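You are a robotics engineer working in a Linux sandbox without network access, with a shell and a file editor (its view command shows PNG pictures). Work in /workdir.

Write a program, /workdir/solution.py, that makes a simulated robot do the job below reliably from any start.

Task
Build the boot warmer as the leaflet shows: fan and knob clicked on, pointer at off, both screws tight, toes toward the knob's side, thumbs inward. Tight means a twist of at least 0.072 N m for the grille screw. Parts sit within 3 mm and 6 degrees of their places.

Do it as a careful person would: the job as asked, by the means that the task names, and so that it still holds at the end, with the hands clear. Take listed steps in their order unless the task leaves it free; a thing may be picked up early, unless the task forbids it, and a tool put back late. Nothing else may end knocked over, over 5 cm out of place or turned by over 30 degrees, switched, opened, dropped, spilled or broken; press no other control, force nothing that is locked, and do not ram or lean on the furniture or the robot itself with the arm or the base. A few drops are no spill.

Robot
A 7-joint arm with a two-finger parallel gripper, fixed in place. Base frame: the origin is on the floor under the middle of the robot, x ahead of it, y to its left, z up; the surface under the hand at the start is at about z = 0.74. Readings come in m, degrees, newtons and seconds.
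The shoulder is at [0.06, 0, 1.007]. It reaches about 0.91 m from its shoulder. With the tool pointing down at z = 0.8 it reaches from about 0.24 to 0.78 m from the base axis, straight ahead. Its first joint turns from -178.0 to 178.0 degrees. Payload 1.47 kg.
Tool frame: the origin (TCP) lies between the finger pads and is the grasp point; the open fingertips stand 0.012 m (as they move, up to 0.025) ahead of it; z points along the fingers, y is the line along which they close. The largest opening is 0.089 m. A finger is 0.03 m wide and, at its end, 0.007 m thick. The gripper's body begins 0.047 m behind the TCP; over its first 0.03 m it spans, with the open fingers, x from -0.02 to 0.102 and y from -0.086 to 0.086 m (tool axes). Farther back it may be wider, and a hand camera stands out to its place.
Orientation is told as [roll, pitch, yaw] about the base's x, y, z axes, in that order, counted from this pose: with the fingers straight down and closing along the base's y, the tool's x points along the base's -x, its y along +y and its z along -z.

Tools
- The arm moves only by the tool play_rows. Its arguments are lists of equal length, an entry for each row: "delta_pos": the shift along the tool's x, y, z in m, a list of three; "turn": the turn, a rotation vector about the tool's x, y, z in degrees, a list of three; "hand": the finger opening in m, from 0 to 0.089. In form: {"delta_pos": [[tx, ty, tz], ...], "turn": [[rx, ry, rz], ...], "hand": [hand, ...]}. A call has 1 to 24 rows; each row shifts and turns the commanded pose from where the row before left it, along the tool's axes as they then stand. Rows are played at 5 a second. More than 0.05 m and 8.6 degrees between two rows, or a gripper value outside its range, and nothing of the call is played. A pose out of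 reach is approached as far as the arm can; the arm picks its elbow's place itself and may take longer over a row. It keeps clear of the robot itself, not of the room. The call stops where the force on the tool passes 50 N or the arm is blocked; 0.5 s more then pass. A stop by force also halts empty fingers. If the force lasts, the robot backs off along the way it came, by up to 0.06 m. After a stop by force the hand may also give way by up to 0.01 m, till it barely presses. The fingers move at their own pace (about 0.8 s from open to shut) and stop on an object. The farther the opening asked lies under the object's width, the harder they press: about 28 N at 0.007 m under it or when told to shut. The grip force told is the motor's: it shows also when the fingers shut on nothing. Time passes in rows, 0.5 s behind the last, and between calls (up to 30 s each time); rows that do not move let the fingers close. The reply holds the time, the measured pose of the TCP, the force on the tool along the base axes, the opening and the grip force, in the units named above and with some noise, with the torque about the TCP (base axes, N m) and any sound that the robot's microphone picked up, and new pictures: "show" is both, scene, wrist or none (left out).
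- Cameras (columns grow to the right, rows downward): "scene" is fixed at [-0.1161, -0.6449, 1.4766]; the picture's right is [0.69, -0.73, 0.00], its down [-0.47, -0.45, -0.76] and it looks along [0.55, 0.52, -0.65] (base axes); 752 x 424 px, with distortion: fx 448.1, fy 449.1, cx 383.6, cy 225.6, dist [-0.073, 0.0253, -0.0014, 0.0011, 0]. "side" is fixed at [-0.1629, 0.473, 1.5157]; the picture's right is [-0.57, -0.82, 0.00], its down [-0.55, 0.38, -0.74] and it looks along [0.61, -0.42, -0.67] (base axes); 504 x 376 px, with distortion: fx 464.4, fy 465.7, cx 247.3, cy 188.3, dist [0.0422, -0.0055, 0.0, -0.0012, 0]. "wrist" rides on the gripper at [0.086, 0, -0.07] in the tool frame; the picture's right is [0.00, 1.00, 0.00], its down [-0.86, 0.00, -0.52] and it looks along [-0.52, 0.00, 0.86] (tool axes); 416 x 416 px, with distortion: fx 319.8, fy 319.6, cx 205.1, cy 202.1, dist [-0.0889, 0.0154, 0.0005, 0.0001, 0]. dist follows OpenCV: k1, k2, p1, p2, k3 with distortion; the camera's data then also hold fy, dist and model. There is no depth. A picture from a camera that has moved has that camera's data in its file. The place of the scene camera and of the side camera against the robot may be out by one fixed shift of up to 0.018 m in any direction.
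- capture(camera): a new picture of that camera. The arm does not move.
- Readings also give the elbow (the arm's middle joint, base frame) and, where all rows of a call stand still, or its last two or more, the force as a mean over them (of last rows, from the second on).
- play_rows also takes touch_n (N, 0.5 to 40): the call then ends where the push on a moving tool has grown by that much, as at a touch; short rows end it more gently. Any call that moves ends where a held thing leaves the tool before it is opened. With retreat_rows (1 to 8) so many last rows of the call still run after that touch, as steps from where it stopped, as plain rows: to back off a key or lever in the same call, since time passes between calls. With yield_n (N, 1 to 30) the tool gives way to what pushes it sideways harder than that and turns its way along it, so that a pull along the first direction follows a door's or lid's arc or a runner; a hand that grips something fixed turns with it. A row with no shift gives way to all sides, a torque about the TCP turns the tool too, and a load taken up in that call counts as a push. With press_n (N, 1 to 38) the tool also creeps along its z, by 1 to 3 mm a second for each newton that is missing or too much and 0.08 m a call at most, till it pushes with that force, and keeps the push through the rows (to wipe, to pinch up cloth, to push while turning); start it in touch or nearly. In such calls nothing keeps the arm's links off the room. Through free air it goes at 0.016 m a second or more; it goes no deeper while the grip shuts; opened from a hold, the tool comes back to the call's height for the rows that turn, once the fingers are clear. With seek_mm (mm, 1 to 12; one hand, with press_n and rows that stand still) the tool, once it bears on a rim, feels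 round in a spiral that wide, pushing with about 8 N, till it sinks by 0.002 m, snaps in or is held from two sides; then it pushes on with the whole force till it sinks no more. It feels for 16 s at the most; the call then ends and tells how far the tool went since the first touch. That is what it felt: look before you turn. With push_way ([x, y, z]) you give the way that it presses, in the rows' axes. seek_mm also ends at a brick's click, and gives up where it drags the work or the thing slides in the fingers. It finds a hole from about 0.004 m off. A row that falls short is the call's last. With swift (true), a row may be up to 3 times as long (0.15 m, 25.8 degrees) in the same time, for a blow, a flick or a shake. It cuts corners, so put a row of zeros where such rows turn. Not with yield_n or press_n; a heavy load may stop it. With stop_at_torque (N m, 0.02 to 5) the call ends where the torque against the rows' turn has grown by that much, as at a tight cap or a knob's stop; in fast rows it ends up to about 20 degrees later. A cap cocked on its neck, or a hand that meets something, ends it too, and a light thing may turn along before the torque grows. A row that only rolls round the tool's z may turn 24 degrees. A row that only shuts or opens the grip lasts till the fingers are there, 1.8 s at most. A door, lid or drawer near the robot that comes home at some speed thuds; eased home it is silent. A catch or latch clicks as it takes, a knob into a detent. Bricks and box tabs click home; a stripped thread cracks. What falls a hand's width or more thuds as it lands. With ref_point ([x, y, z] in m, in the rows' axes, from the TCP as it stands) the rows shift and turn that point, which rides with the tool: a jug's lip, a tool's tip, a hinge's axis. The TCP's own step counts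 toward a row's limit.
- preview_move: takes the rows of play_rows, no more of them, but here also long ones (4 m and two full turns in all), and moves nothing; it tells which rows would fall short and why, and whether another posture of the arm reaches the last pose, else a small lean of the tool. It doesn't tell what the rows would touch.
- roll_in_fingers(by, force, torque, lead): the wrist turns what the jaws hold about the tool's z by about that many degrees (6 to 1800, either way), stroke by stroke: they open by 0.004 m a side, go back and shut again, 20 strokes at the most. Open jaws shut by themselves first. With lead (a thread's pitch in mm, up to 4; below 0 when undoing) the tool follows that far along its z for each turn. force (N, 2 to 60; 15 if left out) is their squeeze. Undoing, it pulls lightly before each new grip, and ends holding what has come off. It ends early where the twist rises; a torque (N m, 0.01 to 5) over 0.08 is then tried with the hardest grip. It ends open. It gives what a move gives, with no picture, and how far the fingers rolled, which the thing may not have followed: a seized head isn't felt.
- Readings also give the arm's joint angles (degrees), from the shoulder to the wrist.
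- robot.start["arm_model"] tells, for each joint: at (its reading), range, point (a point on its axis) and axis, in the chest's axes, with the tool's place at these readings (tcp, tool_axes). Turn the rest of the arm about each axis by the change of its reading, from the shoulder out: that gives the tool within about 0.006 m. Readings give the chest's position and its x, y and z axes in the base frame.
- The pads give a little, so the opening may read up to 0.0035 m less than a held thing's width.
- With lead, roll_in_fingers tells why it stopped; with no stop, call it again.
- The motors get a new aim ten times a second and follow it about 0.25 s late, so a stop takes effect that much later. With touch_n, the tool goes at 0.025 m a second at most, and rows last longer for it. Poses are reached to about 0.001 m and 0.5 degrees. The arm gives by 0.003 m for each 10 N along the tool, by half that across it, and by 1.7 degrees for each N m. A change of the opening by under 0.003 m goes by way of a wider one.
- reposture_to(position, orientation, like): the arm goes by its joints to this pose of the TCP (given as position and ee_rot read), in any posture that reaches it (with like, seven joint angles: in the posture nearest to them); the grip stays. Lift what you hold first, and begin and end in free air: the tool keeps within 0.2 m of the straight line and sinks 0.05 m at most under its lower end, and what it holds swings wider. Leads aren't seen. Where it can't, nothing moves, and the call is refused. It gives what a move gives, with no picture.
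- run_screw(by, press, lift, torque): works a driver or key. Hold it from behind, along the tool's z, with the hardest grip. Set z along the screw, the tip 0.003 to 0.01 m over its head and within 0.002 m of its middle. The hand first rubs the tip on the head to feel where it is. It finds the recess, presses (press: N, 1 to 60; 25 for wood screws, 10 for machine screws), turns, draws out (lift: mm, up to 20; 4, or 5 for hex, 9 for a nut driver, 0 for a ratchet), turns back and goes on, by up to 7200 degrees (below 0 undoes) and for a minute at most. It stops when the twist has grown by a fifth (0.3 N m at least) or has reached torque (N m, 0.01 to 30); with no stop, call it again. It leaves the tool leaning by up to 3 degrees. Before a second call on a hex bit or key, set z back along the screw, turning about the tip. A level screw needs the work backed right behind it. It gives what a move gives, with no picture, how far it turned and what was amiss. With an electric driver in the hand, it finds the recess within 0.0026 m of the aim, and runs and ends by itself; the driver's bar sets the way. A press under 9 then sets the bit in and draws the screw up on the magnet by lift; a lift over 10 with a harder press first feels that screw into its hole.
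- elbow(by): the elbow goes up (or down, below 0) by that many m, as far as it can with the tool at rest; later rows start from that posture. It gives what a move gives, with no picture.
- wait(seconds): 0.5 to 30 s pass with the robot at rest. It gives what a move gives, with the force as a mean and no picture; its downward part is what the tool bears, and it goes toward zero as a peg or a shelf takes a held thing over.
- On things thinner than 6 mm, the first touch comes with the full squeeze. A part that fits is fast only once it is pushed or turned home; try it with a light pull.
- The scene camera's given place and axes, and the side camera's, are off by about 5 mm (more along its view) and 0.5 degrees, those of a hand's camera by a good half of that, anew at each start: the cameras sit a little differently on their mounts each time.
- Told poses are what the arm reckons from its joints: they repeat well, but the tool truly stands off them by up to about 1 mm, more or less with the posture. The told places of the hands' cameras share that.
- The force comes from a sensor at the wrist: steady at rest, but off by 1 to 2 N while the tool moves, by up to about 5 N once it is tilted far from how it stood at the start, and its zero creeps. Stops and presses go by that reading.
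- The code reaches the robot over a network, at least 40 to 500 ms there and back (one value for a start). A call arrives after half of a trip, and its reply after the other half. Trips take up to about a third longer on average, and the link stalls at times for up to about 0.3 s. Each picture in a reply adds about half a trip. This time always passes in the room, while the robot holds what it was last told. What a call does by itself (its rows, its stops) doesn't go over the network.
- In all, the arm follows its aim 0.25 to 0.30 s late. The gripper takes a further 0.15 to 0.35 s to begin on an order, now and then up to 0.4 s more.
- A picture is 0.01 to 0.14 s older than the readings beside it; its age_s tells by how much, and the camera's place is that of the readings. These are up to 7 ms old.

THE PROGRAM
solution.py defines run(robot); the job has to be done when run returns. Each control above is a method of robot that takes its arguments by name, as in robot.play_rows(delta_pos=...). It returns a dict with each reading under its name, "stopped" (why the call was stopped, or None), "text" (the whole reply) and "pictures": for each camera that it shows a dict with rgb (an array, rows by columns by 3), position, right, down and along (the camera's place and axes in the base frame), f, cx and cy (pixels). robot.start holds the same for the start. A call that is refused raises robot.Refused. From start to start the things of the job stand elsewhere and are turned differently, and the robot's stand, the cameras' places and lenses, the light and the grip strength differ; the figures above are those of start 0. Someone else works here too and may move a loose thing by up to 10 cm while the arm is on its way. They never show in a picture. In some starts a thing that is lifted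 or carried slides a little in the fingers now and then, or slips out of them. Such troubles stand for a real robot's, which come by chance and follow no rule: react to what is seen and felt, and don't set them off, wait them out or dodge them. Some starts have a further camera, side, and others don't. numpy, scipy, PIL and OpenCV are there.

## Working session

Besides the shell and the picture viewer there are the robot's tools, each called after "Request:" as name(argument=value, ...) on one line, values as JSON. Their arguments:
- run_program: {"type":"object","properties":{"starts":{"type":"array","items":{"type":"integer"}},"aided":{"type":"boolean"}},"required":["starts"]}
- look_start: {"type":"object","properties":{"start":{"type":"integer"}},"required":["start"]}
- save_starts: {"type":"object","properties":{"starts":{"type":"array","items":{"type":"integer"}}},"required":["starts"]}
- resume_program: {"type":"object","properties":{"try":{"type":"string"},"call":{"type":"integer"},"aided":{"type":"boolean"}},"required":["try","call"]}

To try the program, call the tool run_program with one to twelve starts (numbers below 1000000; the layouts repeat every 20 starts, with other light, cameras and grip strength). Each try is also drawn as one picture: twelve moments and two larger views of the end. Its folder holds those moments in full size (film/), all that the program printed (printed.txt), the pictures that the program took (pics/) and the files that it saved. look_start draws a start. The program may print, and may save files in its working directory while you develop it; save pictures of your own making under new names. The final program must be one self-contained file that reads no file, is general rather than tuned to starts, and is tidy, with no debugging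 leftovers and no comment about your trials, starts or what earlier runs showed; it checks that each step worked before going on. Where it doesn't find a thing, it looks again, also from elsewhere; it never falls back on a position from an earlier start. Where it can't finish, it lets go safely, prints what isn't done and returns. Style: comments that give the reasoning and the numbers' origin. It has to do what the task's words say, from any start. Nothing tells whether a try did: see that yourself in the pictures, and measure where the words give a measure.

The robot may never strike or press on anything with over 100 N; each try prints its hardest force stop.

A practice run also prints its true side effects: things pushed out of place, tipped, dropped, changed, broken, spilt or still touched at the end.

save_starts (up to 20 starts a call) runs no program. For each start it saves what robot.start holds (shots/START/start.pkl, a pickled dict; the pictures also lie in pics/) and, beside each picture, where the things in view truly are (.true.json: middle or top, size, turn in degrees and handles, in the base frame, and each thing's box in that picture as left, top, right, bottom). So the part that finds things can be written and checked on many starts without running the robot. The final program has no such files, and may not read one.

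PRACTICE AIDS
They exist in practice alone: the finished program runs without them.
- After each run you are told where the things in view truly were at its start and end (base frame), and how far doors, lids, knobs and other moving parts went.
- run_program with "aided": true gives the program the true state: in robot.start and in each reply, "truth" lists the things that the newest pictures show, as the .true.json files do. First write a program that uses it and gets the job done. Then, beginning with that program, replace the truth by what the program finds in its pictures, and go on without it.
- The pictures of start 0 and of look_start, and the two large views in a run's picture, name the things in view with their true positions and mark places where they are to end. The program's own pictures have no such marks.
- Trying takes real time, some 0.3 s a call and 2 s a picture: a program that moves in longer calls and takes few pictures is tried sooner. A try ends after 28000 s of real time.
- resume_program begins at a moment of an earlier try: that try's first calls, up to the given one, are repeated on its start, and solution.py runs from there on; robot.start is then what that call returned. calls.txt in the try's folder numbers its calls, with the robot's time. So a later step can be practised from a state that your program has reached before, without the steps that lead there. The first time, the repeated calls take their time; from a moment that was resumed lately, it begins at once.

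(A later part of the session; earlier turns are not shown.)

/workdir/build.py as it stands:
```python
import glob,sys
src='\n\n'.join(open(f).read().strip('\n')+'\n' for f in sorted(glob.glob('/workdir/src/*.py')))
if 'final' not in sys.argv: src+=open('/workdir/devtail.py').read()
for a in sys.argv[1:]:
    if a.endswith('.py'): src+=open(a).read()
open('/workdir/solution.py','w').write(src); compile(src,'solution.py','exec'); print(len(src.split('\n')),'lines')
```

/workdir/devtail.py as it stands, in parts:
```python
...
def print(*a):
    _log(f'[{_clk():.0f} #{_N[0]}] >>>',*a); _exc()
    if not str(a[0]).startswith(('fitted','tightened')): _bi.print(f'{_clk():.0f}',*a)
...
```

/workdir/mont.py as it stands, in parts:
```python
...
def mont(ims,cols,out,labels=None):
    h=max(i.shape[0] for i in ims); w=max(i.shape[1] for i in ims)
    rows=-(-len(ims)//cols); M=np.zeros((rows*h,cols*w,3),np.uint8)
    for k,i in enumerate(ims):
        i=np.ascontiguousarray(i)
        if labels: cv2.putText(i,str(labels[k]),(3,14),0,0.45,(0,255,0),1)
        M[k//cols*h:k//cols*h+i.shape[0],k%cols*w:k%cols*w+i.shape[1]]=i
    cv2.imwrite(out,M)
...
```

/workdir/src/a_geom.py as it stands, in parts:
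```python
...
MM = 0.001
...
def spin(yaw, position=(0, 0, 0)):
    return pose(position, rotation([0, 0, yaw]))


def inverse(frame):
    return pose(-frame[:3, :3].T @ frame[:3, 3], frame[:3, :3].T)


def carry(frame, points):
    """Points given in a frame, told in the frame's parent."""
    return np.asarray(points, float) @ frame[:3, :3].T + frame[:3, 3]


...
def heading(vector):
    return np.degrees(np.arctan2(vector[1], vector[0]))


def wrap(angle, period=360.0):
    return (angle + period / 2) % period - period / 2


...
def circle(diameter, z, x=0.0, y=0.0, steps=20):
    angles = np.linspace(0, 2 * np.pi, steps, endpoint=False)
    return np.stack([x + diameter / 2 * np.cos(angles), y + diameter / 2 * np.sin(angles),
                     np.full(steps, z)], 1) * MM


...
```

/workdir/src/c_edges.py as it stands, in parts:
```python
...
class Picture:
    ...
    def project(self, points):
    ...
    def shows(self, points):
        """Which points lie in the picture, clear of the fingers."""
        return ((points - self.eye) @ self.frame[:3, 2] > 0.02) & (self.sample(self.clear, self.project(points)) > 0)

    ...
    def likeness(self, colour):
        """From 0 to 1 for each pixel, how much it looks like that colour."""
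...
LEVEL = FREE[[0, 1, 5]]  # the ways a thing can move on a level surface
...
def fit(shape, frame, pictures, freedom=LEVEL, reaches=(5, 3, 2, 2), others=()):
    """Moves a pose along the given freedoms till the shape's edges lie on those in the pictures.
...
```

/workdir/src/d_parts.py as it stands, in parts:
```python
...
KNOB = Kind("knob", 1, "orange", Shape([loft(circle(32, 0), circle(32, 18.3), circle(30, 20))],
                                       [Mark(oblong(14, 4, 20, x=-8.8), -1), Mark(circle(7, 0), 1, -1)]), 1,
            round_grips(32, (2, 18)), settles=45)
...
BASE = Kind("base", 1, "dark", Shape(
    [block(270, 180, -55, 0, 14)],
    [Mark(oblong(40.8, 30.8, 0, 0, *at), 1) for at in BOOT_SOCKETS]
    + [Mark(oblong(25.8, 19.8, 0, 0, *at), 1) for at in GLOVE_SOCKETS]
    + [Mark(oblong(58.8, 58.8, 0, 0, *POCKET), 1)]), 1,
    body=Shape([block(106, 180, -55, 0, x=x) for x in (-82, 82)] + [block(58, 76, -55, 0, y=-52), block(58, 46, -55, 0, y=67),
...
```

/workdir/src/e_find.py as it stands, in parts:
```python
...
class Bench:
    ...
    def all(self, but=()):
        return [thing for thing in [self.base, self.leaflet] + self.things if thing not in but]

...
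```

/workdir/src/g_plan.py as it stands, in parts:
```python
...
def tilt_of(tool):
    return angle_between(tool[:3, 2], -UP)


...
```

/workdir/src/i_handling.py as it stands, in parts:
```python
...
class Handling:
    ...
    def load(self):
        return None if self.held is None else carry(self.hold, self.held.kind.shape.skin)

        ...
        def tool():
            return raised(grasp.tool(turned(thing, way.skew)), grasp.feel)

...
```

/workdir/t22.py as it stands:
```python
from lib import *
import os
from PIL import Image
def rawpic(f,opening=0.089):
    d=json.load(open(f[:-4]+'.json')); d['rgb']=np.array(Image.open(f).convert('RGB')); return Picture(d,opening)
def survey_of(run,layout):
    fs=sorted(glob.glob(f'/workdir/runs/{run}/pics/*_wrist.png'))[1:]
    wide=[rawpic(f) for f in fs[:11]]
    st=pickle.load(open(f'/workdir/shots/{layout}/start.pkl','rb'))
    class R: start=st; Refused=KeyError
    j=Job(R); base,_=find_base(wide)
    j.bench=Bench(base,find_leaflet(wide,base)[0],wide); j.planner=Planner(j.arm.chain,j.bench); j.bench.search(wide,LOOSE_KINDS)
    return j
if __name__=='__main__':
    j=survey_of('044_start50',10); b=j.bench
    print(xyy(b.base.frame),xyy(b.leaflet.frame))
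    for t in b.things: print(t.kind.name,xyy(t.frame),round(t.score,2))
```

Request:
run_program(starts=[71,63,64,65])

```text
start 71: the program ran to its end; ended at 2167 s after 1361 calls; force stops 0; side effects: none; picture: runs/049_start71/film.png
truly, at the start (base frame, m): filter pad middle [0.682, 0.083, 0.748], turned 43.0 degrees; fan grille middle [0.9, 0.094, 0.752], turned -147.0 degrees; scent pod middle [0.335, 0.141, 0.758], turned 32.0 degrees; boot tube middle [0.324, 0.466, 0.795], turned -136.0 degrees; drip collar middle [0.414, 0.428, 0.746], turned -160.0 degrees; boot nozzle middle [0.414, 0.547, 0.77], turned 148.0 degrees; glove tube middle [0.086, 0.543, 0.772], turned 110.0 degrees; glove nozzle middle [0.799, 0.021, 0.775], turned -104.0 degrees; scent pod middle [0.253, 0.25, 0.758], turned -171.0 degrees; boot tube middle [0.29, 0.413, 0.795], turned 31.0 degrees; drip collar middle [0.245, 0.524, 0.746], turned -151.0 degrees; boot nozzle middle [0.167, 0.417, 0.77], turned -28.0 degrees; glove tube middle [0.254, 0.365, 0.772], turned 56.0 degrees; glove nozzle middle [0.777, 0.192, 0.775], turned -131.0 degrees; fan wheel middle [0.593, 0.052, 0.752], turned 131.0 degrees; grille screw middle [0.747, 0.111, 0.75], turned -119.0 degrees
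truly, at the end (base frame, m): filter pad middle [0.55, 0.268, 0.795], turned -45.0 degrees; fan grille middle [0.55, 0.267, 0.807], turned 135.0 degrees; scent pod middle [0.512, 0.358, 0.782], turned -45.0 degrees; boot tube middle [0.511, 0.359, 0.831], turned 136.0 degrees; drip collar middle [0.511, 0.359, 0.801], turned 134.0 degrees; boot nozzle middle [0.629, 0.216, 0.897], turned -45.0 degrees; glove tube middle [0.576, 0.164, 0.805], turned 134.0 degrees; glove nozzle middle [0.572, 0.169, 0.857], turned 134.0 degrees; scent pod middle [0.64, 0.228, 0.782], turned 135.0 degrees; boot tube middle [0.641, 0.227, 0.831], turned -45.0 degrees; drip collar middle [0.641, 0.228, 0.801], turned 135.0 degrees; boot nozzle middle [0.5, 0.348, 0.897], turned -44.0 degrees; glove tube middle [0.447, 0.294, 0.805], turned 135.0 degrees; glove nozzle middle [0.452, 0.29, 0.857], turned -45.0 degrees; fan wheel middle [0.55, 0.268, 0.772], turned 75.0 degrees; grille screw middle [0.519, 0.237, 0.793], turned 156.0 degrees
fitted: fan wheel
fitted: filter pad
setback: no free way was found
setback: the grille slipped out of the fingers
setback: no free way was found
fitted: grille
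fitted: screw
fitted: screw
tightened: screw
tightened: screw
setback: the knob did not go in
fitted: knob
fitted: scent pod
fitted: scent pod
fitted: boot tube
fitted: boot tube
fitted: drip collar
fitted: drip collar
fitted: boot nozzle
fitted: boot nozzle
fitted: glove tube
fitted: glove tube
fitted: glove nozzle
fitted: glove nozzle

start 63: the program ran to its end; ended at 2028 s after 1349 calls; force stops 0; side effects: none; picture: runs/049_start63/film.png
truly, at the start (base frame, m): filter pad middle [0.548, -0.13, 0.748], turned -169.0 degrees; fan grille middle [0.689, -0.313, 0.752], turned -85.0 degrees; scent pod middle [0.373, 0.272, 0.758], turned 170.0 degrees; boot tube middle [0.726, 0.295, 0.795], turned -167.0 degrees; drip collar middle [0.405, 0.507, 0.746], turned 64.0 degrees; boot nozzle middle [0.466, 0.307, 0.77], turned 170.0 degrees; glove tube middle [0.395, 0.356, 0.772], turned -158.0 degrees; glove nozzle middle [0.351, -0.086, 0.775], turned 159.0 degrees; scent pod middle [0.305, 0.361, 0.758], turned -77.0 degrees; boot tube middle [0.508, 0.466, 0.795], turned -139.0 degrees; drip collar middle [0.633, 0.484, 0.746], turned -13.0 degrees; boot nozzle middle [0.586, 0.354, 0.77], turned 99.0 degrees; glove tube middle [0.659, 0.258, 0.772], turned 120.0 degrees; glove nozzle middle [0.401, -0.327, 0.775], turned -32.0 degrees; fan wheel middle [0.638, -0.117, 0.752], turned -71.0 degrees; grille screw middle [0.457, -0.109, 0.75], turned -69.0 degrees
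truly, at the end (base frame, m): filter pad middle [0.527, 0.1, 0.795], turned 89.0 degrees; fan grille middle [0.528, 0.1, 0.807], turned -91.0 degrees; scent pod middle [0.563, 0.192, 0.782], turned 90.0 degrees; boot tube middle [0.563, 0.008, 0.831], turned 90.0 degrees; drip collar middle [0.563, 0.193, 0.801], turned 90.0 degrees; boot nozzle middle [0.547, 0.008, 0.897], turned -90.0 degrees; glove tube middle [0.472, 0.192, 0.805], turned -90.0 degrees; glove nozzle middle [0.473, 0.187, 0.857], turned -90.0 degrees; scent pod middle [0.563, 0.008, 0.782], turned -89.0 degrees; boot tube middle [0.564, 0.192, 0.831], turned 90.0 degrees; drip collar middle [0.563, 0.008, 0.801], turned 90.0 degrees; boot nozzle middle [0.547, 0.193, 0.897], turned -90.0 degrees; glove tube middle [0.472, 0.008, 0.805], turned -90.0 degrees; glove nozzle middle [0.472, 0.015, 0.857], turned 90.0 degrees; fan wheel middle [0.527, 0.1, 0.772], turned -121.0 degrees; grille screw middle [0.571, 0.1, 0.793], turned -176.0 degrees
fitted: fan wheel
fitted: filter pad
fitted: grille
fitted: screw
fitted: screw
setback: a screw did not go down as it was turned
setback: a screw did not go down as it was turned
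setback: the screw's recess was not found
tightened: screw
tightened: screw
fitted: knob
fitted: scent pod
fitted: scent pod
fitted: boot tube
fitted: boot tube
fitted: drip collar
setback: the drip collar slipped out of the fingers
fitted: drip collar
fitted: boot nozzle
fitted: boot nozzle
fitted: glove tube
fitted: glove tube
fitted: glove nozzle
fitted: glove nozzle

start 64: the program ran to its end; ended at 1470 s after 1057 calls; force stops 0; side effects: none; picture: runs/049_start64/film.png
truly, at the start (base frame, m): filter pad middle [0.456, -0.461, 0.748], turned 126.0 degrees; fan grille middle [0.688, -0.421, 0.752], turned -66.0 degrees; scent pod middle [0.377, 0.137, 0.758], turned -104.0 degrees; boot tube middle [0.664, 0.105, 0.795], turned 44.0 degrees; drip collar middle [0.543, 0.203, 0.746], turned -78.0 degrees; boot nozzle middle [0.377, 0.394, 0.77], turned 84.0 degrees; glove tube middle [0.615, 0.46, 0.772], turned -46.0 degrees; glove nozzle middle [0.63, -0.317, 0.775], turned -75.0 degrees; scent pod middle [0.332, 0.206, 0.758], turned 132.0 degrees; boot tube middle [0.465, 0.28, 0.795], turned 79.0 degrees; drip collar middle [0.724, 0.373, 0.746], turned -156.0 degrees; boot nozzle middle [0.467, 0.376, 0.77], turned -177.0 degrees; glove tube middle [0.562, 0.403, 0.772], turned -39.0 degrees; glove nozzle middle [0.626, -0.228, 0.775], turned -100.0 degrees; fan wheel middle [0.34, -0.316, 0.752], turned 142.0 degrees; grille screw middle [0.461, -0.169, 0.75], turned -82.0 degrees
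truly, at the end (base frame, m): filter pad middle [0.529, -0.001, 0.795], turned 90.0 degrees; fan grille middle [0.53, -0.002, 0.807], turned 90.0 degrees; scent pod middle [0.565, 0.092, 0.782], turned -91.0 degrees; boot tube middle [0.565, 0.092, 0.831], turned -90.0 degrees; drip collar middle [0.565, 0.092, 0.801], turned 90.0 degrees; boot nozzle middle [0.547, -0.092, 0.897], turned -90.0 degrees; glove tube middle [0.473, -0.092, 0.805], turned -90.0 degrees; glove nozzle middle [0.474, 0.085, 0.857], turned -90.0 degrees; scent pod middle [0.564, -0.092, 0.782], turned 90.0 degrees; boot tube middle [0.564, -0.092, 0.831], turned 90.0 degrees; drip collar middle [0.564, -0.092, 0.801], turned 90.0 degrees; boot nozzle middle [0.549, 0.092, 0.897], turned -90.0 degrees; glove tube middle [0.474, 0.092, 0.805], turned -90.0 degrees; glove nozzle middle [0.474, -0.086, 0.857], turned 90.0 degrees; fan wheel middle [0.529, 0.0, 0.772], turned 120.0 degrees; grille screw middle [0.573, 0.0, 0.793], turned -6.0 degrees
fitted: fan wheel
setback: the fingers did not close on the filter pad as they should
fitted: filter pad
fitted: grille
fitted: screw
setback: the screw did not go in
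fitted: screw
tightened: screw
tightened: screw
fitted: knob
fitted: scent pod
fitted: scent pod
fitted: boot tube
fitted: boot tube
fitted: drip collar
fitted: drip collar
fitted: boot nozzle
fitted: boot nozzle
fitted: glove tube
fitted: glove tube
fitted: glove nozzle
fitted: glove nozzle

start 65: the program ran to its end; ended at 1650 s after 1038 calls; force stops 0; side effects: none; picture: runs/049_start65/film.png
truly, at the start (base frame, m): filter pad middle [0.569, -0.297, 0.748], turned 1.0 degrees; fan grille middle [0.461, -0.312, 0.752], turned -96.0 degrees; scent pod middle [0.331, -0.253, 0.758], turned -24.0 degrees; boot tube middle [0.658, 0.135, 0.795], turned -40.0 degrees; drip collar middle [0.452, 0.121, 0.746], turned -102.0 degrees; boot nozzle middle [0.672, -0.101, 0.77], turned -166.0 degrees; glove tube middle [0.545, 0.126, 0.772], turned 55.0 degrees; glove nozzle middle [0.548, -0.639, 0.775], turned -38.0 degrees; scent pod middle [0.342, 0.057, 0.758], turned -60.0 degrees; boot tube middle [0.435, 0.38, 0.795], turned 176.0 degrees; drip collar middle [0.419, 0.247, 0.746], turned 67.0 degrees; boot nozzle middle [0.503, 0.229, 0.77], turned 180.0 degrees; glove tube middle [0.315, 0.154, 0.772], turned 29.0 degrees; glove nozzle middle [0.586, -0.494, 0.775], turned -24.0 degrees; fan wheel middle [0.342, -0.506, 0.752], turned 29.0 degrees; grille screw middle [0.621, -0.382, 0.75], turned -36.0 degrees
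truly, at the end (base frame, m): filter pad middle [0.527, -0.099, 0.795], turned -90.0 degrees; fan grille middle [0.527, -0.099, 0.807], turned -90.0 degrees; scent pod middle [0.563, -0.008, 0.782], turned 90.0 degrees; boot tube middle [0.563, -0.008, 0.831], turned -90.0 degrees; drip collar middle [0.563, -0.192, 0.801], turned 90.0 degrees; boot nozzle middle [0.548, -0.191, 0.897], turned -90.0 degrees; glove tube middle [0.473, -0.007, 0.805], turned -91.0 degrees; glove nozzle middle [0.472, -0.013, 0.857], turned -91.0 degrees; scent pod middle [0.563, -0.192, 0.782], turned -90.0 degrees; boot tube middle [0.563, -0.192, 0.831], turned 90.0 degrees; drip collar middle [0.564, -0.009, 0.801], turned -90.0 degrees; boot nozzle middle [0.547, -0.009, 0.897], turned -90.0 degrees; glove tube middle [0.472, -0.192, 0.805], turned 90.0 degrees; glove nozzle middle [0.473, -0.187, 0.857], turned 90.0 degrees; fan wheel middle [0.527, -0.1, 0.772], turned 0.0 degrees; grille screw middle [0.483, -0.1, 0.793], turned 39.0 degrees
fitted: fan wheel
fitted: filter pad
fitted: grille
fitted: screw
fitted: screw
tightened: screw
tightened: screw
fitted: knob
fitted: scent pod
fitted: scent pod
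fitted: boot tube
fitted: boot tube
fitted: drip collar
fitted: drip collar
the boot nozzle was felt to go in, but could not be seen there
fitted: boot nozzle
fitted: boot nozzle
fitted: glove tube
fitted: glove tube
fitted: glove nozzle
fitted: glove nozzle
```

```bash
cd /workdir && python3 ends.py 049_start71 049_start63 049_start64 049_start65
```

```text
(no output)
```

View /workdir/v/a.png

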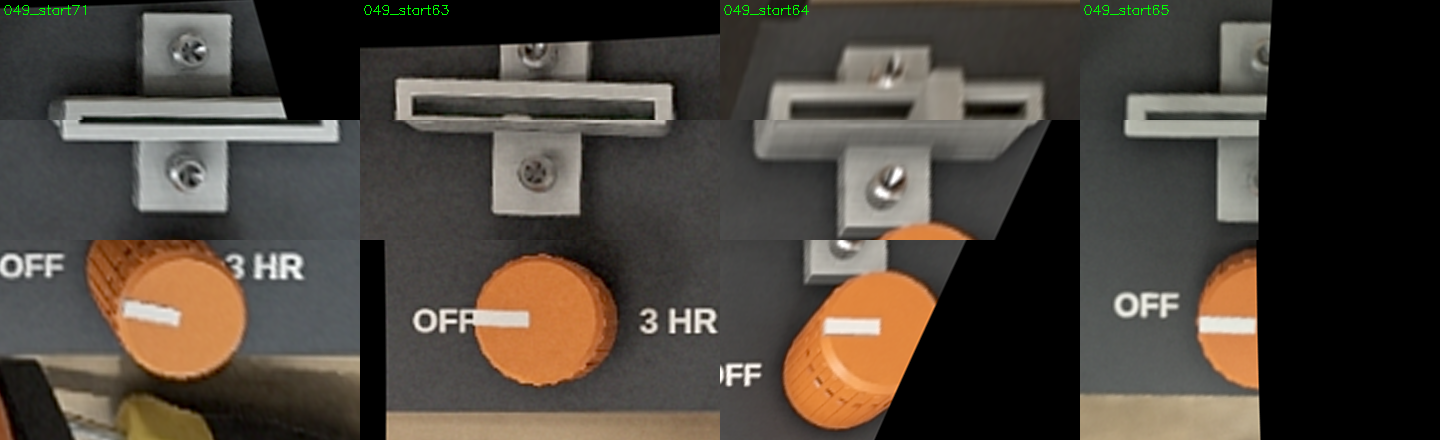

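View /workdir/runs/049_start65/film.png

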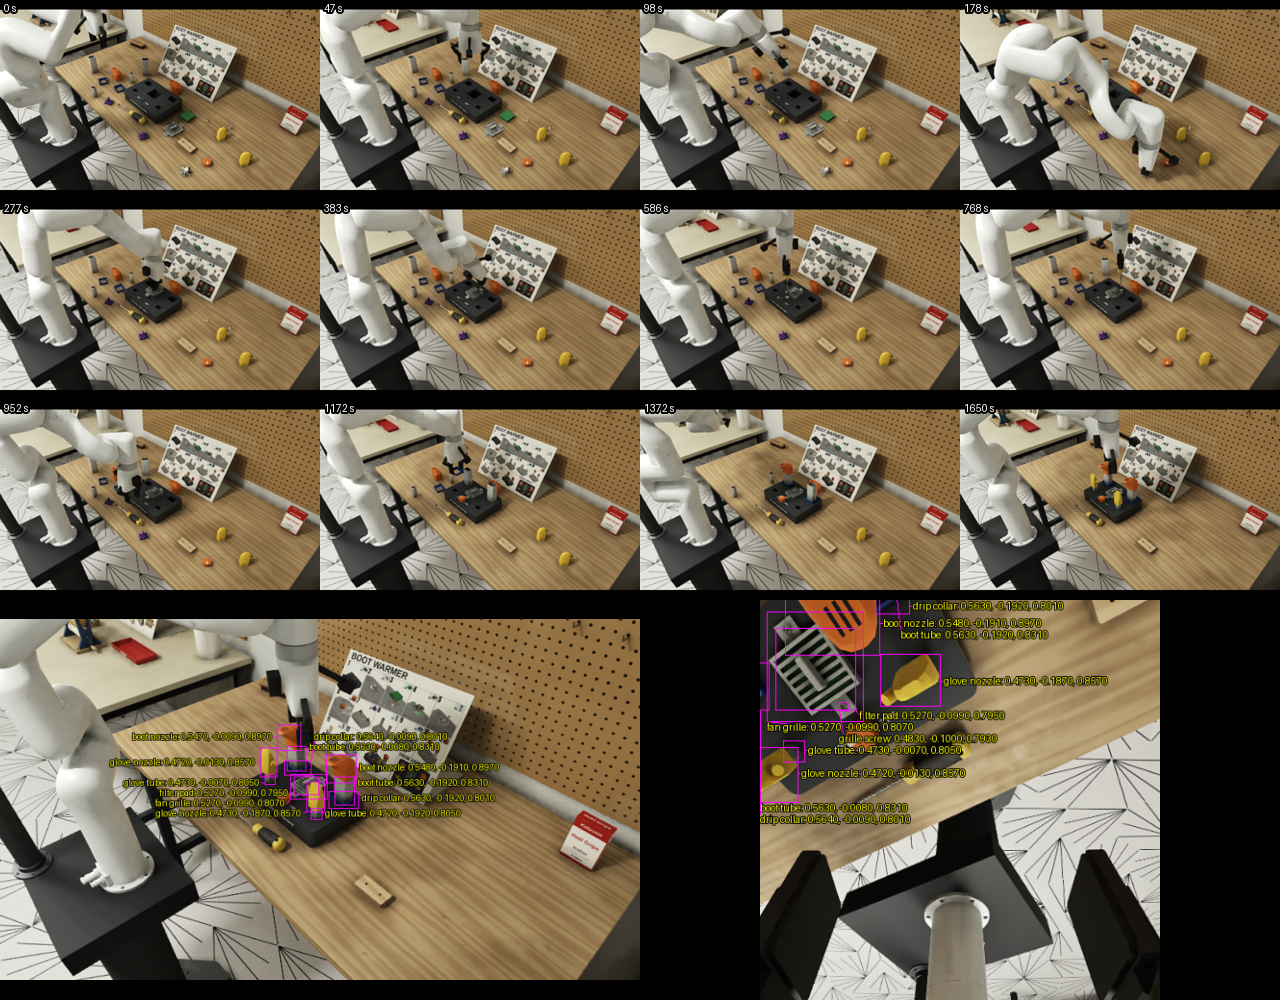

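```bash
cd /workdir && cat t22.py | head -30; cat > t40.py <<'EOF'
from t22 import *
L=pickle.load(open('layouts.p','rb'))
for run in sys.argv[1:]:
    fs=sorted(glob.glob(f'runs/{run}/pics/*_wrist.png'),key=lambda f:int(os.path.basename(f).split('_')[0])); B=L[int(run.split('start')[1])%20]['base']; out=[]
    for f in fs[-110:]:
        p=rawpic(f); pts=carry(B,circle(30,20,0,-66))
        if not p.shows(pts).all() or -p.frame[2,2]<0.6 or np.linalg.norm(p.eye-pts[0])>0.33: continue
        ring=p.project(carry(B,circle(20,20,0,-66))).round().astype(int).clip(0,415); o=p.likeness('orange')[ring[:,1],ring[:,0]].mean()
        if o<0.7: continue
        F,sh=fit(BASE.shape,B,[p],LEVEL,(10,6,4,3,2),[])
        if sh<0.25: continue
        K,s=max((fit(KNOB.shape,F@spin(t,[0,-0.066,0]),[p],LEVEL,(5,3,2,2),[]) for t in (-10,0,10)),key=lambda c:c[1])
        R=inverse(F)@K
        if s>0.6: out.append((int(os.path.basename(f).split('_')[0]),round(heading(R[:3,0]),1),round(s,2),(R[:2,3]/MM).round(1).tolist()))
    a=[o[1] for o in out]
    print(run,len(a),'median',np.median(a).round(1) if a else None,'iqr',np.percentile(a,[25,75]).round(1) if a else None, out[:2])
EOF
python3 t40.py 049_start71 049_start63 049_start64 049_start65 048_start59 048_start60 048_start61 047_start55 047_start56 047_start57 047_start58 046_start52 046_start53 046_start54 046_start70; ls runs/049_start71
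```

```text
from lib import *
import os
from PIL import Image
def rawpic(f,opening=0.089):
    d=json.load(open(f[:-4]+'.json')); d['rgb']=np.array(Image.open(f).convert('RGB')); return Picture(d,opening)
def survey_of(run,layout):
    fs=sorted(glob.glob(f'/workdir/runs/{run}/pics/*_wrist.png'))[1:]
    wide=[rawpic(f) for f in fs[:11]]
    st=pickle.load(open(f'/workdir/shots/{layout}/start.pkl','rb'))
    class R: start=st; Refused=KeyError
    j=Job(R); base,_=find_base(wide)
    j.bench=Bench(base,find_leaflet(wide,base)[0],wide); j.planner=Planner(j.arm.chain,j.bench); j.bench.search(wide,LOOSE_KINDS)
    return j
if __name__=='__main__':
    j=survey_of('044_start50',10); b=j.bench
    print(xyy(b.base.frame),xyy(b.leaflet.frame))
    for t in b.things: print(t.kind.name,xyy(t.frame),round(t.score,2))
049_start71 3 median -8.7 iqr [-8.7 -8.4] [(1068, np.float64(-8.7), np.float64(0.66), [0.3, -64.9]), (1263, np.float64(-8.1), np.float64(0.95), [1.0, -64.3])]
049_start63 6 median -2.4 iqr [-2.5 -1.9] [(1068, np.float64(-1.8), np.float64(0.81), [1.7, -66.5]), (1232, np.float64(2.3), np.float64(0.7), [1.5, -67.6])]
049_start64 7 median -1.7 iqr [-2.2 -1. ] [(759, np.float64(-0.6), np.float64(1.0), [-2.3, -66.2]), (831, np.float64(-3.7), np.float64(0.64), [-1.9, -62.9])]
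049_start65 7 median -0.9 iqr [-2.   0.4] [(667, np.float64(-1.9), np.float64(0.73), [0.5, -65.8]), (740, np.float64(3.1), np.float64(0.88), [0.5, -65.4])]
048_start59 6 median -0.4 iqr [-2.7 -0. ] [(550, np.float64(1.2), np.float64(0.64), [-3.2, -65.0]), (623, np.float64(-14.2), np.float64(0.65), [3.6, -67.6])]
048_start60 4 median -1.0 iqr [-2.8  0. ] [(781, np.float64(-1.8), np.float64(0.66), [1.7, -66.1]), (919, np.float64(1.0), np.float64(0.71), [2.4, -66.0])]
048_start61 4 median -0.9 iqr [-1.2 -0.4] [(962, np.float64(-0.9), np.float64(0.99), [-3.7, -66.7]), (997, np.float64(-0.9), np.float64(1.0), [2.3, -66.3])]
047_start55 5 median 2.5 iqr [0.4 3.4] [(742, np.float64(2.5), np.float64(1.0), [-0.6, -65.7]), (815, np.float64(6.2), np.float64(0.9), [-1.0, -64.7])]
047_start56 8 median -1.8 iqr [-2.7  0. ] [(758, np.float64(4.2), np.float64(0.97), [-0.3, -65.1]), (804, np.float64(0.5), np.float64(1.0), [0.1, -63.3])]
047_start57 8 median -1.1 iqr [-1.6 -0.9] [(659, np.float64(0.5), np.float64(0.97), [4.1, -65.9]), (732, np.float64(-20.9), np.float64(0.62), [-2.1, -64.2])]
047_start58 12 median -0.0 iqr [-1.4  1.4] [(783, np.float64(2.0), np.float64(0.67), [1.3, -67.5]), (786, np.float64(-1.4), np.float64(0.94), [-0.2, -65.0])]
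046_start52 8 median 2.4 iqr [1.6 3.5] [(816, np.float64(-2.9), np.float64(0.61), [0.8, -65.5]), (904, np.float64(5.2), np.float64(0.71), [1.8, -66.3])]
046_start53 5 median 0.7 iqr [0.7 3.5] [(702, np.float64(0.7), np.float64(0.99), [-0.8, -66.0]), (793, np.float64(5.6), np.float64(1.0), [-0.9, -65.2])]
046_start54 9 median -3.8 iqr [-7.4 -2.4] [(699, np.float64(-0.6), np.float64(0.75), [2.0, -66.7]), (716, np.float64(2.0), np.float64(0.93), [2.4, -68.2])]
046_start70 9 median -1.1 iqr [-1.9  1.7] [(806, np.float64(6.0), np.float64(0.88), [0.2, -65.1]), (819, np.float64(3.8), np.float64(0.67), [0.3, -65.3])]
calls.txt
film
film.png
pics
printed.txt
solution.py
```

```bash
cd /workdir && wc -l runs/049_start71/calls.txt && head -3 runs/049_start71/calls.txt | cut -c1-300; ls runs/049_start71/pics | grep png | awk -F_ '{print $1}' | sort -n | tr '\n' ' '; cat runs/049_start71/printed.txt | head -14; cat res.py | head -50; cat devtail.py | head -60
```

```text
1317 runs/049_start71/calls.txt
1 0.9 s play_rows
2 2.2 s play_rows
3 5.9 s reposture_to
000 000 000 006 009 013 016 020 023 027 030 034 037 041 045 049 053 056 060 064 071 073 078 084 087 100 105 107 112 118 120 133 138 140 144 150 162 164 168 195 205 210 214 221 223 228 250 253 257 262 265 269 276 278 282 308 318 321 325 332 334 338 344 346 357 362 364 368 373 375 386 396 411 415 419 421 425 430 432 447 451 453 457 464 481 489 627 638 645 797 818 823 825 829 834 836 848 860 873 885 897 909 921 934 947 959 971 983 1001 1010 1014 1018 1024 1026 1031 1036 1038 1047 1056 1068 1072 1074 1078 1083 1085 1097 1101 1103 1107 1112 1114 1125 1129 1135 1137 1141 1146 1148 1160 1164 1166 1170 1175 1177 1189 1193 1195 1199 1204 1206 1218 1223 1225 1229 1234 1236 1248 1252 1254 1258 1263 1265 1277 1281 1285 1287 1291 1297 1299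 1311 1315 1317 1321 1326 1328 1340 1344 1346 1350 1355 1357 1369 1373 1375 1379 1384 1386 1398 1402 1404 1408 1413 1415 1427 fitted: fan wheel
fitted: filter pad
setback: no free way was found
setback: the grille slipped out of the fingers
setback: no free way was found
fitted: grille
fitted: screw
fitted: screw
tightened: screw
tightened: screw
setback: the knob did not go in
fitted: knob
fitted: scent pod
fitted: scent pod
"""res.py run call [patches]: builds solution.py that continues from the snapshot at<call>.p; prints the call to resume from"""
import sys,base64,zlib,subprocess,re,glob
blob=[]
for a in [a for a in sys.argv[1:] if ':' in a]:
    run,call=a.split(':'); call=int(call)
    n,p=[(int(m[1]),eval(m[2])) for m in re.finditer(r'^      #(\d+) .*? p(\[.*?\])',open(f'runs/{run}/log.txt').read(),re.M) if int(m[1])<=call][-1]
    blob.append((n,p,base64.b64encode(zlib.compress(open(f'runs/{run}/at{call:04d}.p','rb').read())).decode())); print(run,'resume from call',n)
open('x_res.py','w').write(f'''
_BLOB={blob!r}
def _load(robot):
    import base64,zlib
    n,p,blob=min(_BLOB,key=lambda b:np.linalg.norm(np.array(b[1])-robot.start['position'])); S=_pk.loads(zlib.decompress(base64.b64decode(blob))); st=S['state']; r=_R(robot); now=robot.start; r.start=S['start']
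    j=Job(r); j.arm.note(now); j.arm.aim=S['aim']; j.arm.hand=S['hand']; j.arm.mount=st['mount']; _N[0]=n
    K={{k.name:k for k in LOOSE_KINDS}}; b=Bench.__new__(Bench); b.base=Thing(BASE,st['base']); b.leaflet=Thing(LEAFLET,st['leaflet']); b.things=[]; b.bare=S['bare']; b.top=Solid(S['top'])
    for n,F,f in st['things']: t=Thing(K[n],F); t.fitted=f; b.things.append(t)
    j.bench=b; j.planner=Planner(j.arm.chain,b); j.homes={{K[k]:v for k,v in S['homes'].items()}}
    for seat,d in zip(j.seats,S['done']):
        if d: seat.thing=min([t for t in b.things if t.kind is seat.kind],key=lambda t:apart(t.frame,b.base.frame@seat.frame))
    j.loose_screws=j.loose_screws[2-S['screws']:]
    return j
def _go_on(j):
    for seat in j.seats:
        if seat.kind is KNOB and j.loose_screws: j.attempt(j.tighten_screws,times=30); j.attempt(j.tidy)
        if not seat.thing: j.attempt(j.fit_part,seat)
def run(robot):
    try: _go_on(_load(robot))
    except Exception: _log(_tb.format_exc()); raise
''')
subprocess.run(['python3','build.py','x_res.py']+[a for a in sys.argv[1:] if ':' not in a])


# ======== development only
import pickle as _pk, time as _tm, os as _os, builtins as _bi, traceback as _tb
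_P=[None]; _L=open('log.txt','w'); _J=[None]; _N=[0,0]; _depth=[0]
def _log(*a): _bi.print(*a,file=_L,flush=True)
def _exc():
    import sys; e=sys.exc_info()[1]
    if e is not None and not isinstance(e,Setback): _log(_tb.format_exc()); _bi.print('EXCEPTION',_tb.format_exc()[-400:])
def _clk(): return _J[0].arm.reply['clock'] if _J[0] and hasattr(_J[0],'arm') else 0
def print(*a):
    _log(f'[{_clk():.0f} #{_N[0]}] >>>',*a); _exc()
    if not str(a[0]).startswith(('fitted','tightened')): _bi.print(f'{_clk():.0f}',*a)
def _f(F): return f'({F[0,3]*1e3:.1f},{F[1,3]*1e3:.1f},{F[2,3]*1e3:.1f};{heading(F[:,0]):.1f})'
def _d(A,B):
    D=inverse(A)@B; return f'd{np.round(D[:3,3]*1e3,1).tolist()} r{np.round(rotation_vector(D[:3,:3]),1).tolist()}'
class _R:
    def __init__(s,r): s.r=r; s.start=r.start; s.Refused=r.Refused
    def __getattr__(s,n):
        def f(**k):
            try: o=getattr(s.r,n)(**k)
            except s.Refused as e: _log('   REFUSED',n,str(e)[:200]); raise
            _N[0]+=1
            ex=[l for l in o['text'].split('\n') if l.split(':')[0] not in ('clock','position','ee_rot','force','torque','opening','gripper_force','joint angles','elbow','chest position','chest axes','mean force',"joints allow a turn about the tool's z of")]
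            if n!='capture':
                _log(f"      #{_N[0]} {n[:4]}{len(k.get('hand',[])) or ''} {('T%g'%k['touch_n']) if 'touch_n' in k else ''} t{o['clock']:.0f} p{o['position']} {o['ee_rot']} F{o['force']} Tz{o['torque'][2]} op{o['opening']*1e3:.1f}/{o['gripper_force']} q7 {o['joint angles'][6]:.0f}",[e[:160] for e in ex] or '')
            s.last=o; return o
        return f
def _state(j):
    b=j.bench
    return None if b is None else dict(base=b.base.frame,leaflet=b.leaflet.frame,things=[(t.kind.name,t.frame,t.fitted) for t in b.things],held=j.held and j.held.kind.name,hold=j.hold,mount=j.arm.mount)
_look=Arm.look
def _lk(self):
    p=_look(self); _N[1]+=1; o=self.robot.last; p.n=_N[1]; p.truth=o.get('truth',[]); _P[0]=p
    _pk.dump(dict(data=o['pictures']['wrist'],tool=p.tool,opening=p.opening,mount=self.mount,truth=p.truth,state=_state(_J[0]),clock=o.get('clock')),open(f'p{_N[1]:03d}.pkl','wb'))
    _log(f'      picture {_N[1]}'); j=_J[0]
    if j.held:
        t=_true(p,j.held.kind,p.tool@j.hold)
        if t: _log(f'   p{p.n} true-held',np.round(p.tool[:3,:3].T@(np.array(t['centre'])-carry(p.tool@j.hold,j.held.kind.shape.middle))*1e3,1).tolist(),'yaw',round(wrap(t['yaw']-heading((p.tool@j.hold)[:,0]),360/(j.held.kind.turns or 360))),'tilt',t['tilt'],'op',round(p.opening*1e3,1))
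    return p
def _true(p,kind,F):
    c=[t for t in p.truth if t['name']=={'grille':'fan grille','screw':'grille screw','knob':'timer knob'}.get(kind.name,kind.name) or (kind is KNOB and 'knob' in t['name'])]
    t=min(c,key=lambda t:np.linalg.norm(np.array(t['centre'])-carry(F,kind.shape.middle)),default=None)
    return t if t and np.linalg.norm(np.array(t['centre'])-carry(F,kind.shape.middle))<0.06 else None
def _mount(s,c,r,t,*a): _log('   mount',np.round(s.arm.mount[:3,3]*1e3,2),rotation_vector(s.arm.mount[:3,:3]).round(2),'missing',[k.name for k in s.bench.missing()])
Arm.look=_lk
def _wrap(cls,name,before=None,after=None):
    fn=getattr(cls,name)
    def g(self,*a,**k):
        c=before(self,*a,**k) if before else None; t=_tm.process_time()
        r=fn(self,*a,**k)
        if after: after(self,c,r,_tm.process_time()-t,*a)
        return r
    setattr(cls,name,g)
def _way(w): return 'NO WAY' if not w.grasp else f'{w.thing.kind.name} {_f(w.thing.frame)} cost {w.cost:.1f} w {w.grasp.width*1e3:.0f} gap {w.grasp.gap*1e3:.1f} tilt {tilt_of(w.grasp.tool(w.thing.frame)):.0f} skew {w.skew} tips {np.round(carry(inverse(w.grasp.hold),[0,0,tip_depth(w.grasp.width)])*1e3,1).tolist()} short {w.short*1e3:.0f}'+(f' lean {w.thing.lean:.0f}>{Thing(w.thing.kind,w.goal).lean:.0f} endtilt {tilt_of(w.grasp.tool(w.goal)):.0f}' if w.thing.fallen and w.goal is not None else '')
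_wrap(Handling,'take',lambda s,w:_log(f'[{_clk():.0f}] take',_way(w)))
for _n in ('look_around','look_everywhere','shift','set_down','recover','clear_way','stand_up','drag'): _wrap(Handling,_n,lambda s,*a,_n=_n,**k:_log(f'[{_clk():.0f}] {_n}'))
_wrap(Handling,'check_hold',lambda s,p:s.hold,lambda s,c,r,t,*a:_log(f'   hold',_d(inverse(c),inverse(s.hold)) if c is not s.hold and not np.allclose(c,s.hold) else 'same',f'cpu {t:.1f}'))
_wrap(Job,'check_base',lambda s,*a:s.bench.base.frame,lambda s,c,r,t,*a:_log(f'   base {r:.2f}',_d(c,s.bench.base.frame),_f(s.bench.base.frame)))
_wrap(Job,'press_home',None,lambda s,c,r,t,seat,home,short:_log(f'   press {r} left {(s.arm.tool[2,3]-home[2,3])*1e3:.1f} short {short*1e3:.0f}'))
```

```bash
cd /workdir && cat > t41.py <<'EOF'
from t22 import *
ns=[818,823,825,829,834,836,848,860,983,1001,1010,1014,1018,1024,1026,1031,1036,1038,1047,1056]
ims=[cv2.imread(f'runs/049_start71/pics/{n:03d}_wrist.png') for n in ns]
mont([cv2.resize(i,(320,320)) for i in ims],5,'v/a.png',[str(n) for n in ns])
for n in ns:
    p=rawpic(f'runs/049_start71/pics/{n:03d}_wrist.png'); print(n,(p.tool[:3,3]/MM).round(1),round(heading(p.tool[:3,1]),1),round(tilt_of(p.tool),1))
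EOF
python3 t41.py
```

```text
818 [471.8  98.6 893.2] 31.8 0.0
823 [ 689.7 -170.7  893.6] 149.4 0.1
825 [ 689.1 -167.8  854.9] 151.6 0.3
829 [ 688.8 -167.5  770.1] 151.5 0.2
834 [492.5 210.  900.3] -15.5 0.1
836 [492.7 208.6 850.7] -15.0 0.1
848 [493.6 208.  848.4] -15.5 0.1
860 [494.  205.5 847.6] -15.5 0.1
983 [491.3 206.5 848. ] -15.4 0.5
1001 [ 688.9 -167.6  900.5] 151.9 0.1
1010 [ 692.6 -168.6  829.1] -105.0 0.0
1014 [ 688.7 -164.   829.5] -5.0 0.3
1018 [ 686.7 -171.   829. ] 155.3 0.2
1024 [ 684.7 -172.6  894. ] -12.1 0.8
1026 [ 685.1 -171.6  856.1] -12.1 0.9
1031 [ 686.6 -172.1  771.7] -13.2 0.5
1036 [493.2 209.1 900.8] -165.3 0.2
1038 [494.  211.  849.7] -165.8 0.3
1047 [491.8 213.1 846.8] -166.0 0.2
1056 [491.4 215.  846.8] -166.0 0.3
```

View /workdir/v/a.png

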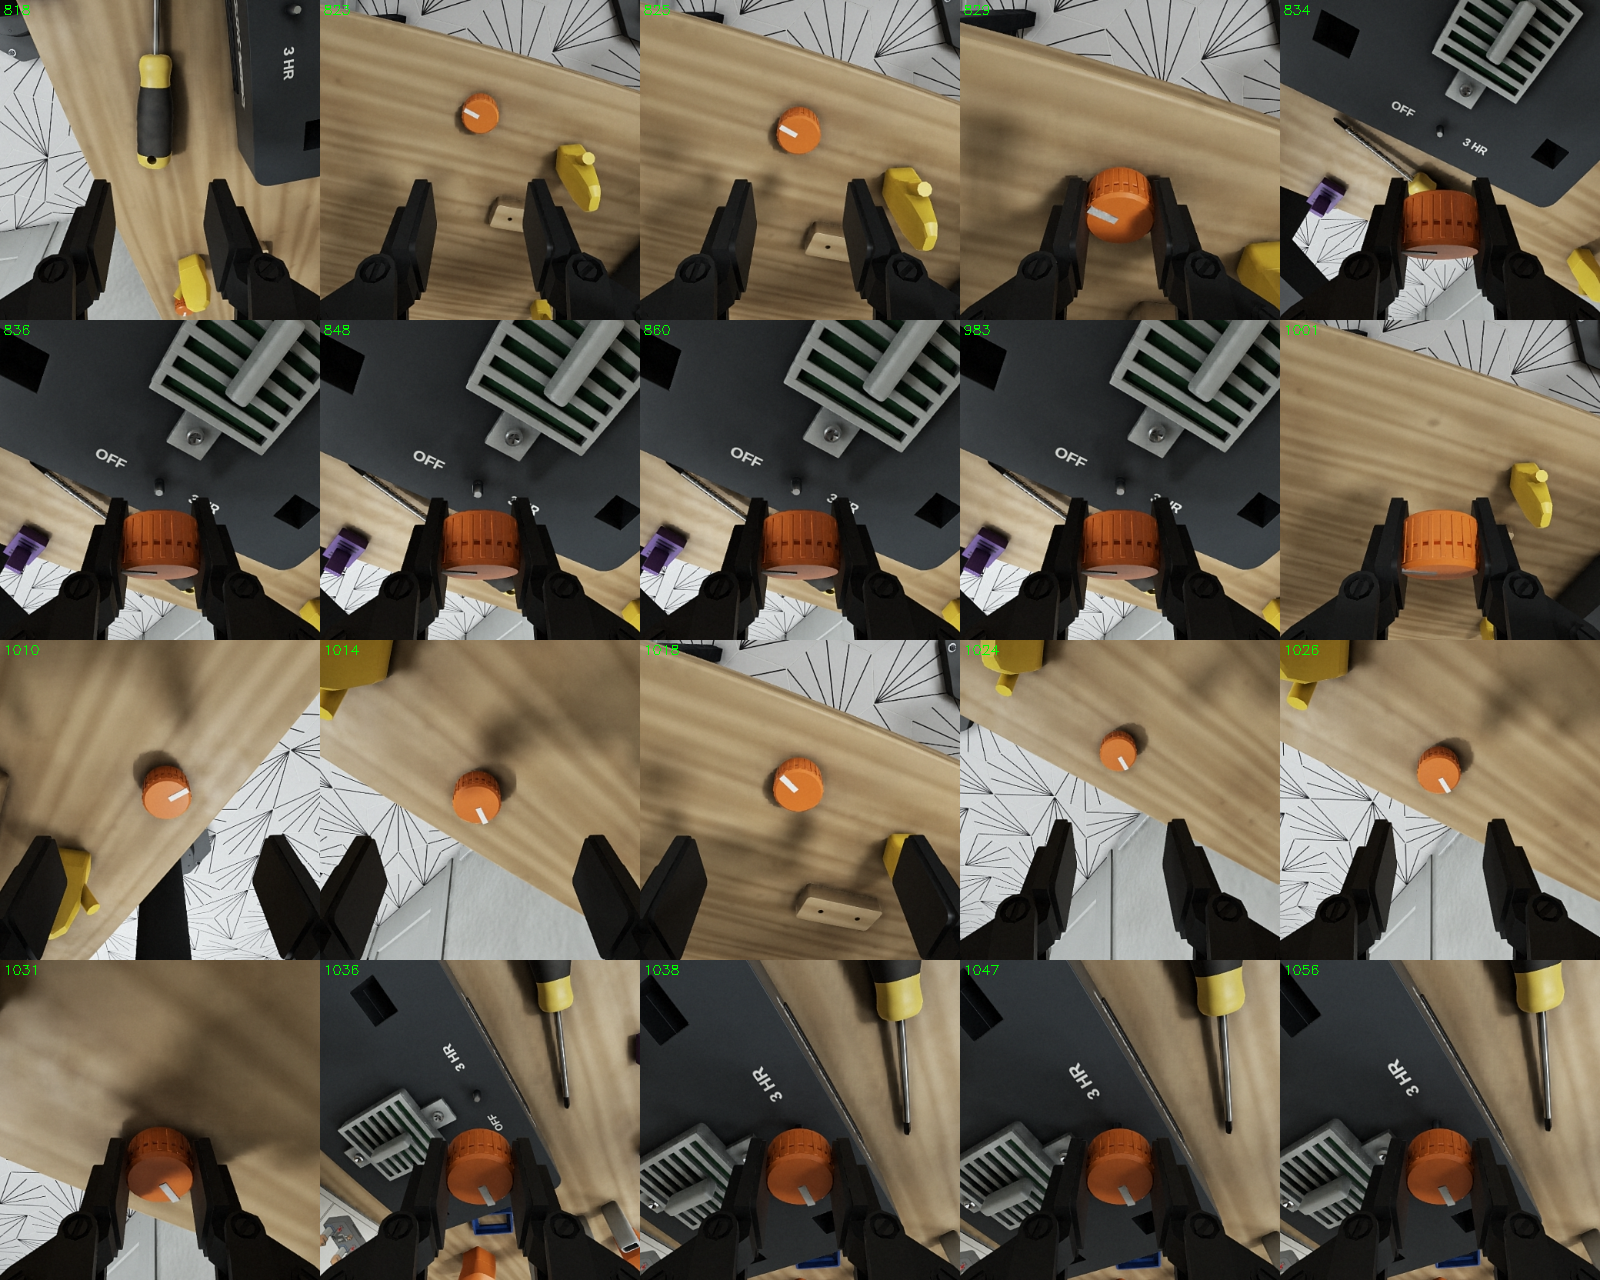

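```bash
cd /workdir && cat > t42.py <<'EOF'
from t22 import *
def bar(p,top,show=None):
    "heading of the white bar on a level top face whose middle is about top"
    X,Y=np.meshgrid(np.arange(-22,22,0.2),np.arange(22,-22,-0.2)); u=p.project(top+np.c_[X.ravel(),Y.ravel(),np.zeros(X.size)]*MM).reshape(*X.shape,2).astype(np.float32)
    im=cv2.remap(p.rgb,u[...,0],u[...,1],cv2.INTER_CUBIC).astype(float); o=cv2.remap(p.likeness('orange'),u[...,0],u[...,1],cv2.INTER_LINEAR)>0.5
    if o.sum()<3000: return None,im
    hull=np.zeros(o.shape,np.uint8); cv2.fillConvexPoly(hull,cv2.convexHull(np.argwhere(o)[:,::-1].astype(np.int32)),1); hull=cv2.erode(hull,np.ones((5,5),np.uint8))
    b=im[...,2]; lo=np.median(b[o]); hi=np.percentile(b[hull>0],99); w=np.uint8((b>(lo+hi)/2)&(hull>0))
    n,lab,st,_=cv2.connectedComponentsWithStats(w)
    if n<2: return None,im
    k=1+st[1:,4].argmax(); m=lab==k; P=np.c_[X[m],Y[m]]; c=P.mean(0); ev,V=np.linalg.eigh(np.cov(P.T)); d=V[:,1]
    L,W=np.sqrt(12*ev[::-1])
    if not (11<L<17 and 2.8<W<5.5): return None,im
    s=(P-c)@d; t=(P-c)@V[:,0]; mid=np.abs(s)<0.33*L
    # centre line of the middle stretch
    bins=np.round(s[mid]/0.5).astype(int); xs=np.unique(bins); ys=np.array([(t[mid][bins==x].max()+t[mid][bins==x].min())/2 for x in xs]); sl=np.polyfit(xs*0.5,ys,1)[0]; d=d+sl*V[:,0]
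    if d@(c-np.array([X[hull>0].mean(),Y[hull>0].mean()]))<0: d=-d
    return heading(-d),im
if __name__=='__main__':
    L=pickle.load(open('layouts.p','rb')); B=L[11]['base']; print('base',heading(B[:3,0]))
    ims=[]
    for n in [823,825,1010,1014,1018,1024,1026,1031,1036,1038,1047,1056,1068]:
        p=rawpic(f'runs/049_start71/pics/{n:03d}_wrist.png')
        top=np.array([.6865,-.171,0.76]) if n<=1031 else carry(p.tool,[0,0,0.0117]) if n<1060 else carry(B,[0,-0.066,0.02])
        a,im=bar(p,top); F,sh=fit(BASE.shape,B,[p],LEVEL,(10,6,4,3,2),[]) if n>1031 else (B,0)
        print(n,None if a is None else (round(a,1),'vs tool',round(wrap(a-heading(p.tool[:3,1])),1)),'base',round(heading(F[:3,0]),1),round(sh,2)); ims.append(np.uint8(im.clip(0,255))[...,::-1].copy())
    mont(ims,7,'v/a.png')
EOF
python3 t42.py
```

```text
base -45.090292938840676
823 (np.float64(119.8), 'vs tool', np.float64(-29.6)) base -45.1 0
825 (np.float64(120.0), 'vs tool', np.float64(-31.5)) base -45.1 0
1010 (np.float64(106.8), 'vs tool', np.float64(-148.2)) base -45.1 0
1014 (np.float64(107.5), 'vs tool', np.float64(112.5)) base -45.1 0
1018 (np.float64(106.4), 'vs tool', np.float64(-48.8)) base -45.1 0
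1024 (np.float64(107.3), 'vs tool', np.float64(119.4)) base -45.1 0
1026 (np.float64(106.9), 'vs tool', np.float64(119.0)) base -45.1 0
1031 (np.float64(106.8), 'vs tool', np.float64(120.0)) base -45.1 0
1036 None base -45.3 0.22
1038 None base -45.8 0.32
1047 None base -45.8 0.32
1056 None base -45.5 0.32
1068 (np.float64(-55.3), 'vs tool', np.float64(111.3)) base -45.1 0.4
```

```bash
cd /workdir && cat > knobs.py <<'EOF'
from t42 import *
L=pickle.load(open('layouts.p','rb'))
for run in sys.argv[1:]:
    fs=sorted(glob.glob(f'runs/{run}/pics/*_wrist.png'),key=lambda f:int(os.path.basename(f).split('_')[0])); B=L[int(run.split('start')[1])%20]['base']; out=[]
    for f in fs[-110:]:
        p=rawpic(f); pts=carry(B,circle(30,20,0,-66))
        if not p.shows(pts).all() or -p.frame[2,2]<0.6 or np.linalg.norm(p.eye-pts[0])>0.33: continue
        ring=p.project(carry(B,circle(20,20,0,-66))).round().astype(int).clip(0,415); o=p.likeness('orange')[ring[:,1],ring[:,0]].mean()
        if o<0.7: continue
        F,sh=fit(BASE.shape,B,[p],LEVEL,(10,6,4,3,2),[])
        if sh<0.2: continue
        a,_=bar(p,carry(F,[0,-0.066,0.02]))
        if a is not None: out.append(round(float(wrap(a-heading(F[:3,0]))),1))
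    print(run,'median',np.median(out).round(1) if out else None,out)
EOF
python3 knobs.py 049_start71 049_start63 049_start64 049_start65 048_start59 048_start60 048_start61 047_start55 047_start56 047_start57 047_start58 046_start52 046_start53 046_start54 046_start70
python3 - <<'EOF'
import glob,os
L=[l.split() for l in open('/workdir/runs/049_start71/calls.txt')]
caps=[l for l in L if l[3].startswith('capture')]
ns=sorted(int(os.path.basename(f).split('_')[0]) for f in glob.glob('/workdir/runs/049_start71/pics/*_wrist.png'))[1:]
print(len(caps),len(ns))
m=dict(zip(ns,caps))
for n in (1026,1038,1047,1056,1068,1072): print(n,m[n])
a=int(m[1056][0]); print([' '.join(l) for l in L if a<=int(l[0])<=a+14])
EOF
```

```text
049_start71 median -10.3 [-10.2, -10.3, -10.6]
049_start63 median -1.8 [-13.3, 0.5, -0.3, -2.2, -1.5, -2.4]
049_start64 median -2.2 [-3.0, -2.7, -0.8, -2.2, -1.4]
049_start65 median -0.8 [178.3, -0.6, -4.0, -0.5, -3.0, -1.0, -2.0, 0.4]
048_start59 median -2.7 [-2.7, -2.5, -3.6, -3.0, -2.6]
048_start60 median -0.5 [-0.1, -4.0, -1.5, 3.2, -0.5, -0.4, -1.6]
048_start61 median 0.3 [-1.2, 0.4, 0.2, 1.6]
047_start55 median 0.6 [0.9, 0.4, 1.7, 0.6, 0.2]
047_start56 median -1.8 [-3.8, -0.6, -1.0, -1.8, -2.9]
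047_start57 median -1.2 [-0.7, -1.7, -0.6, -1.3, 0.5, -1.2, -2.0, -1.6]
047_start58 median -1.1 [-1.3, -1.3, -1.7, -0.5, -1.1, -1.3, -0.5, -1.1, -0.9, 1.7, -0.7, -5.9, -0.9]
046_start52 median 0.4 [0.5, -0.1, 1.0, 0.4, -0.6, 1.4]
046_start53 median 0.0 [-2.0, -0.5, 1.5, 0.1, -0.1, 0.5]
046_start54 median -5.6 [-5.2, -3.0, -5.7, -6.2, -6.2, -5.9, -4.9, -5.4]
046_start70 median -1.2 [4.2, -2.1, -1.8, 0.3, -0.2, -1.2, -2.0, -2.9, 2.1, -2.2, -0.9]
191 191
1026 ['920', '1591.3', 's', 'capture']
1038 ['931', '1609.4', 's', 'capture']
1047 ['940', '1620.4', 's', 'capture']
1056 ['949', '1631.8', 's', 'capture']
1068 ['961', '1647.5', 's', 'capture']
1072 ['965', '1656.9', 's', 'capture']
['949 1631.8 s capture', '950 1633.3 s play_rows', '951 1634.4 s play_rows', '952 1635.6 s play_rows', '953 1637.7 s play_rows', '954 1638.8 s play_rows', '955 1640.6 s play_rows', '956 1641.5 s play_rows', '957 1642.5 s play_rows', '958 1644.3 s play_rows', '959 1646.0 s play_rows', '960 1647.2 s play_rows', '961 1647.5 s capture', '962 1650.8 s play_rows', '963 1655.7 s reposture_to']
```

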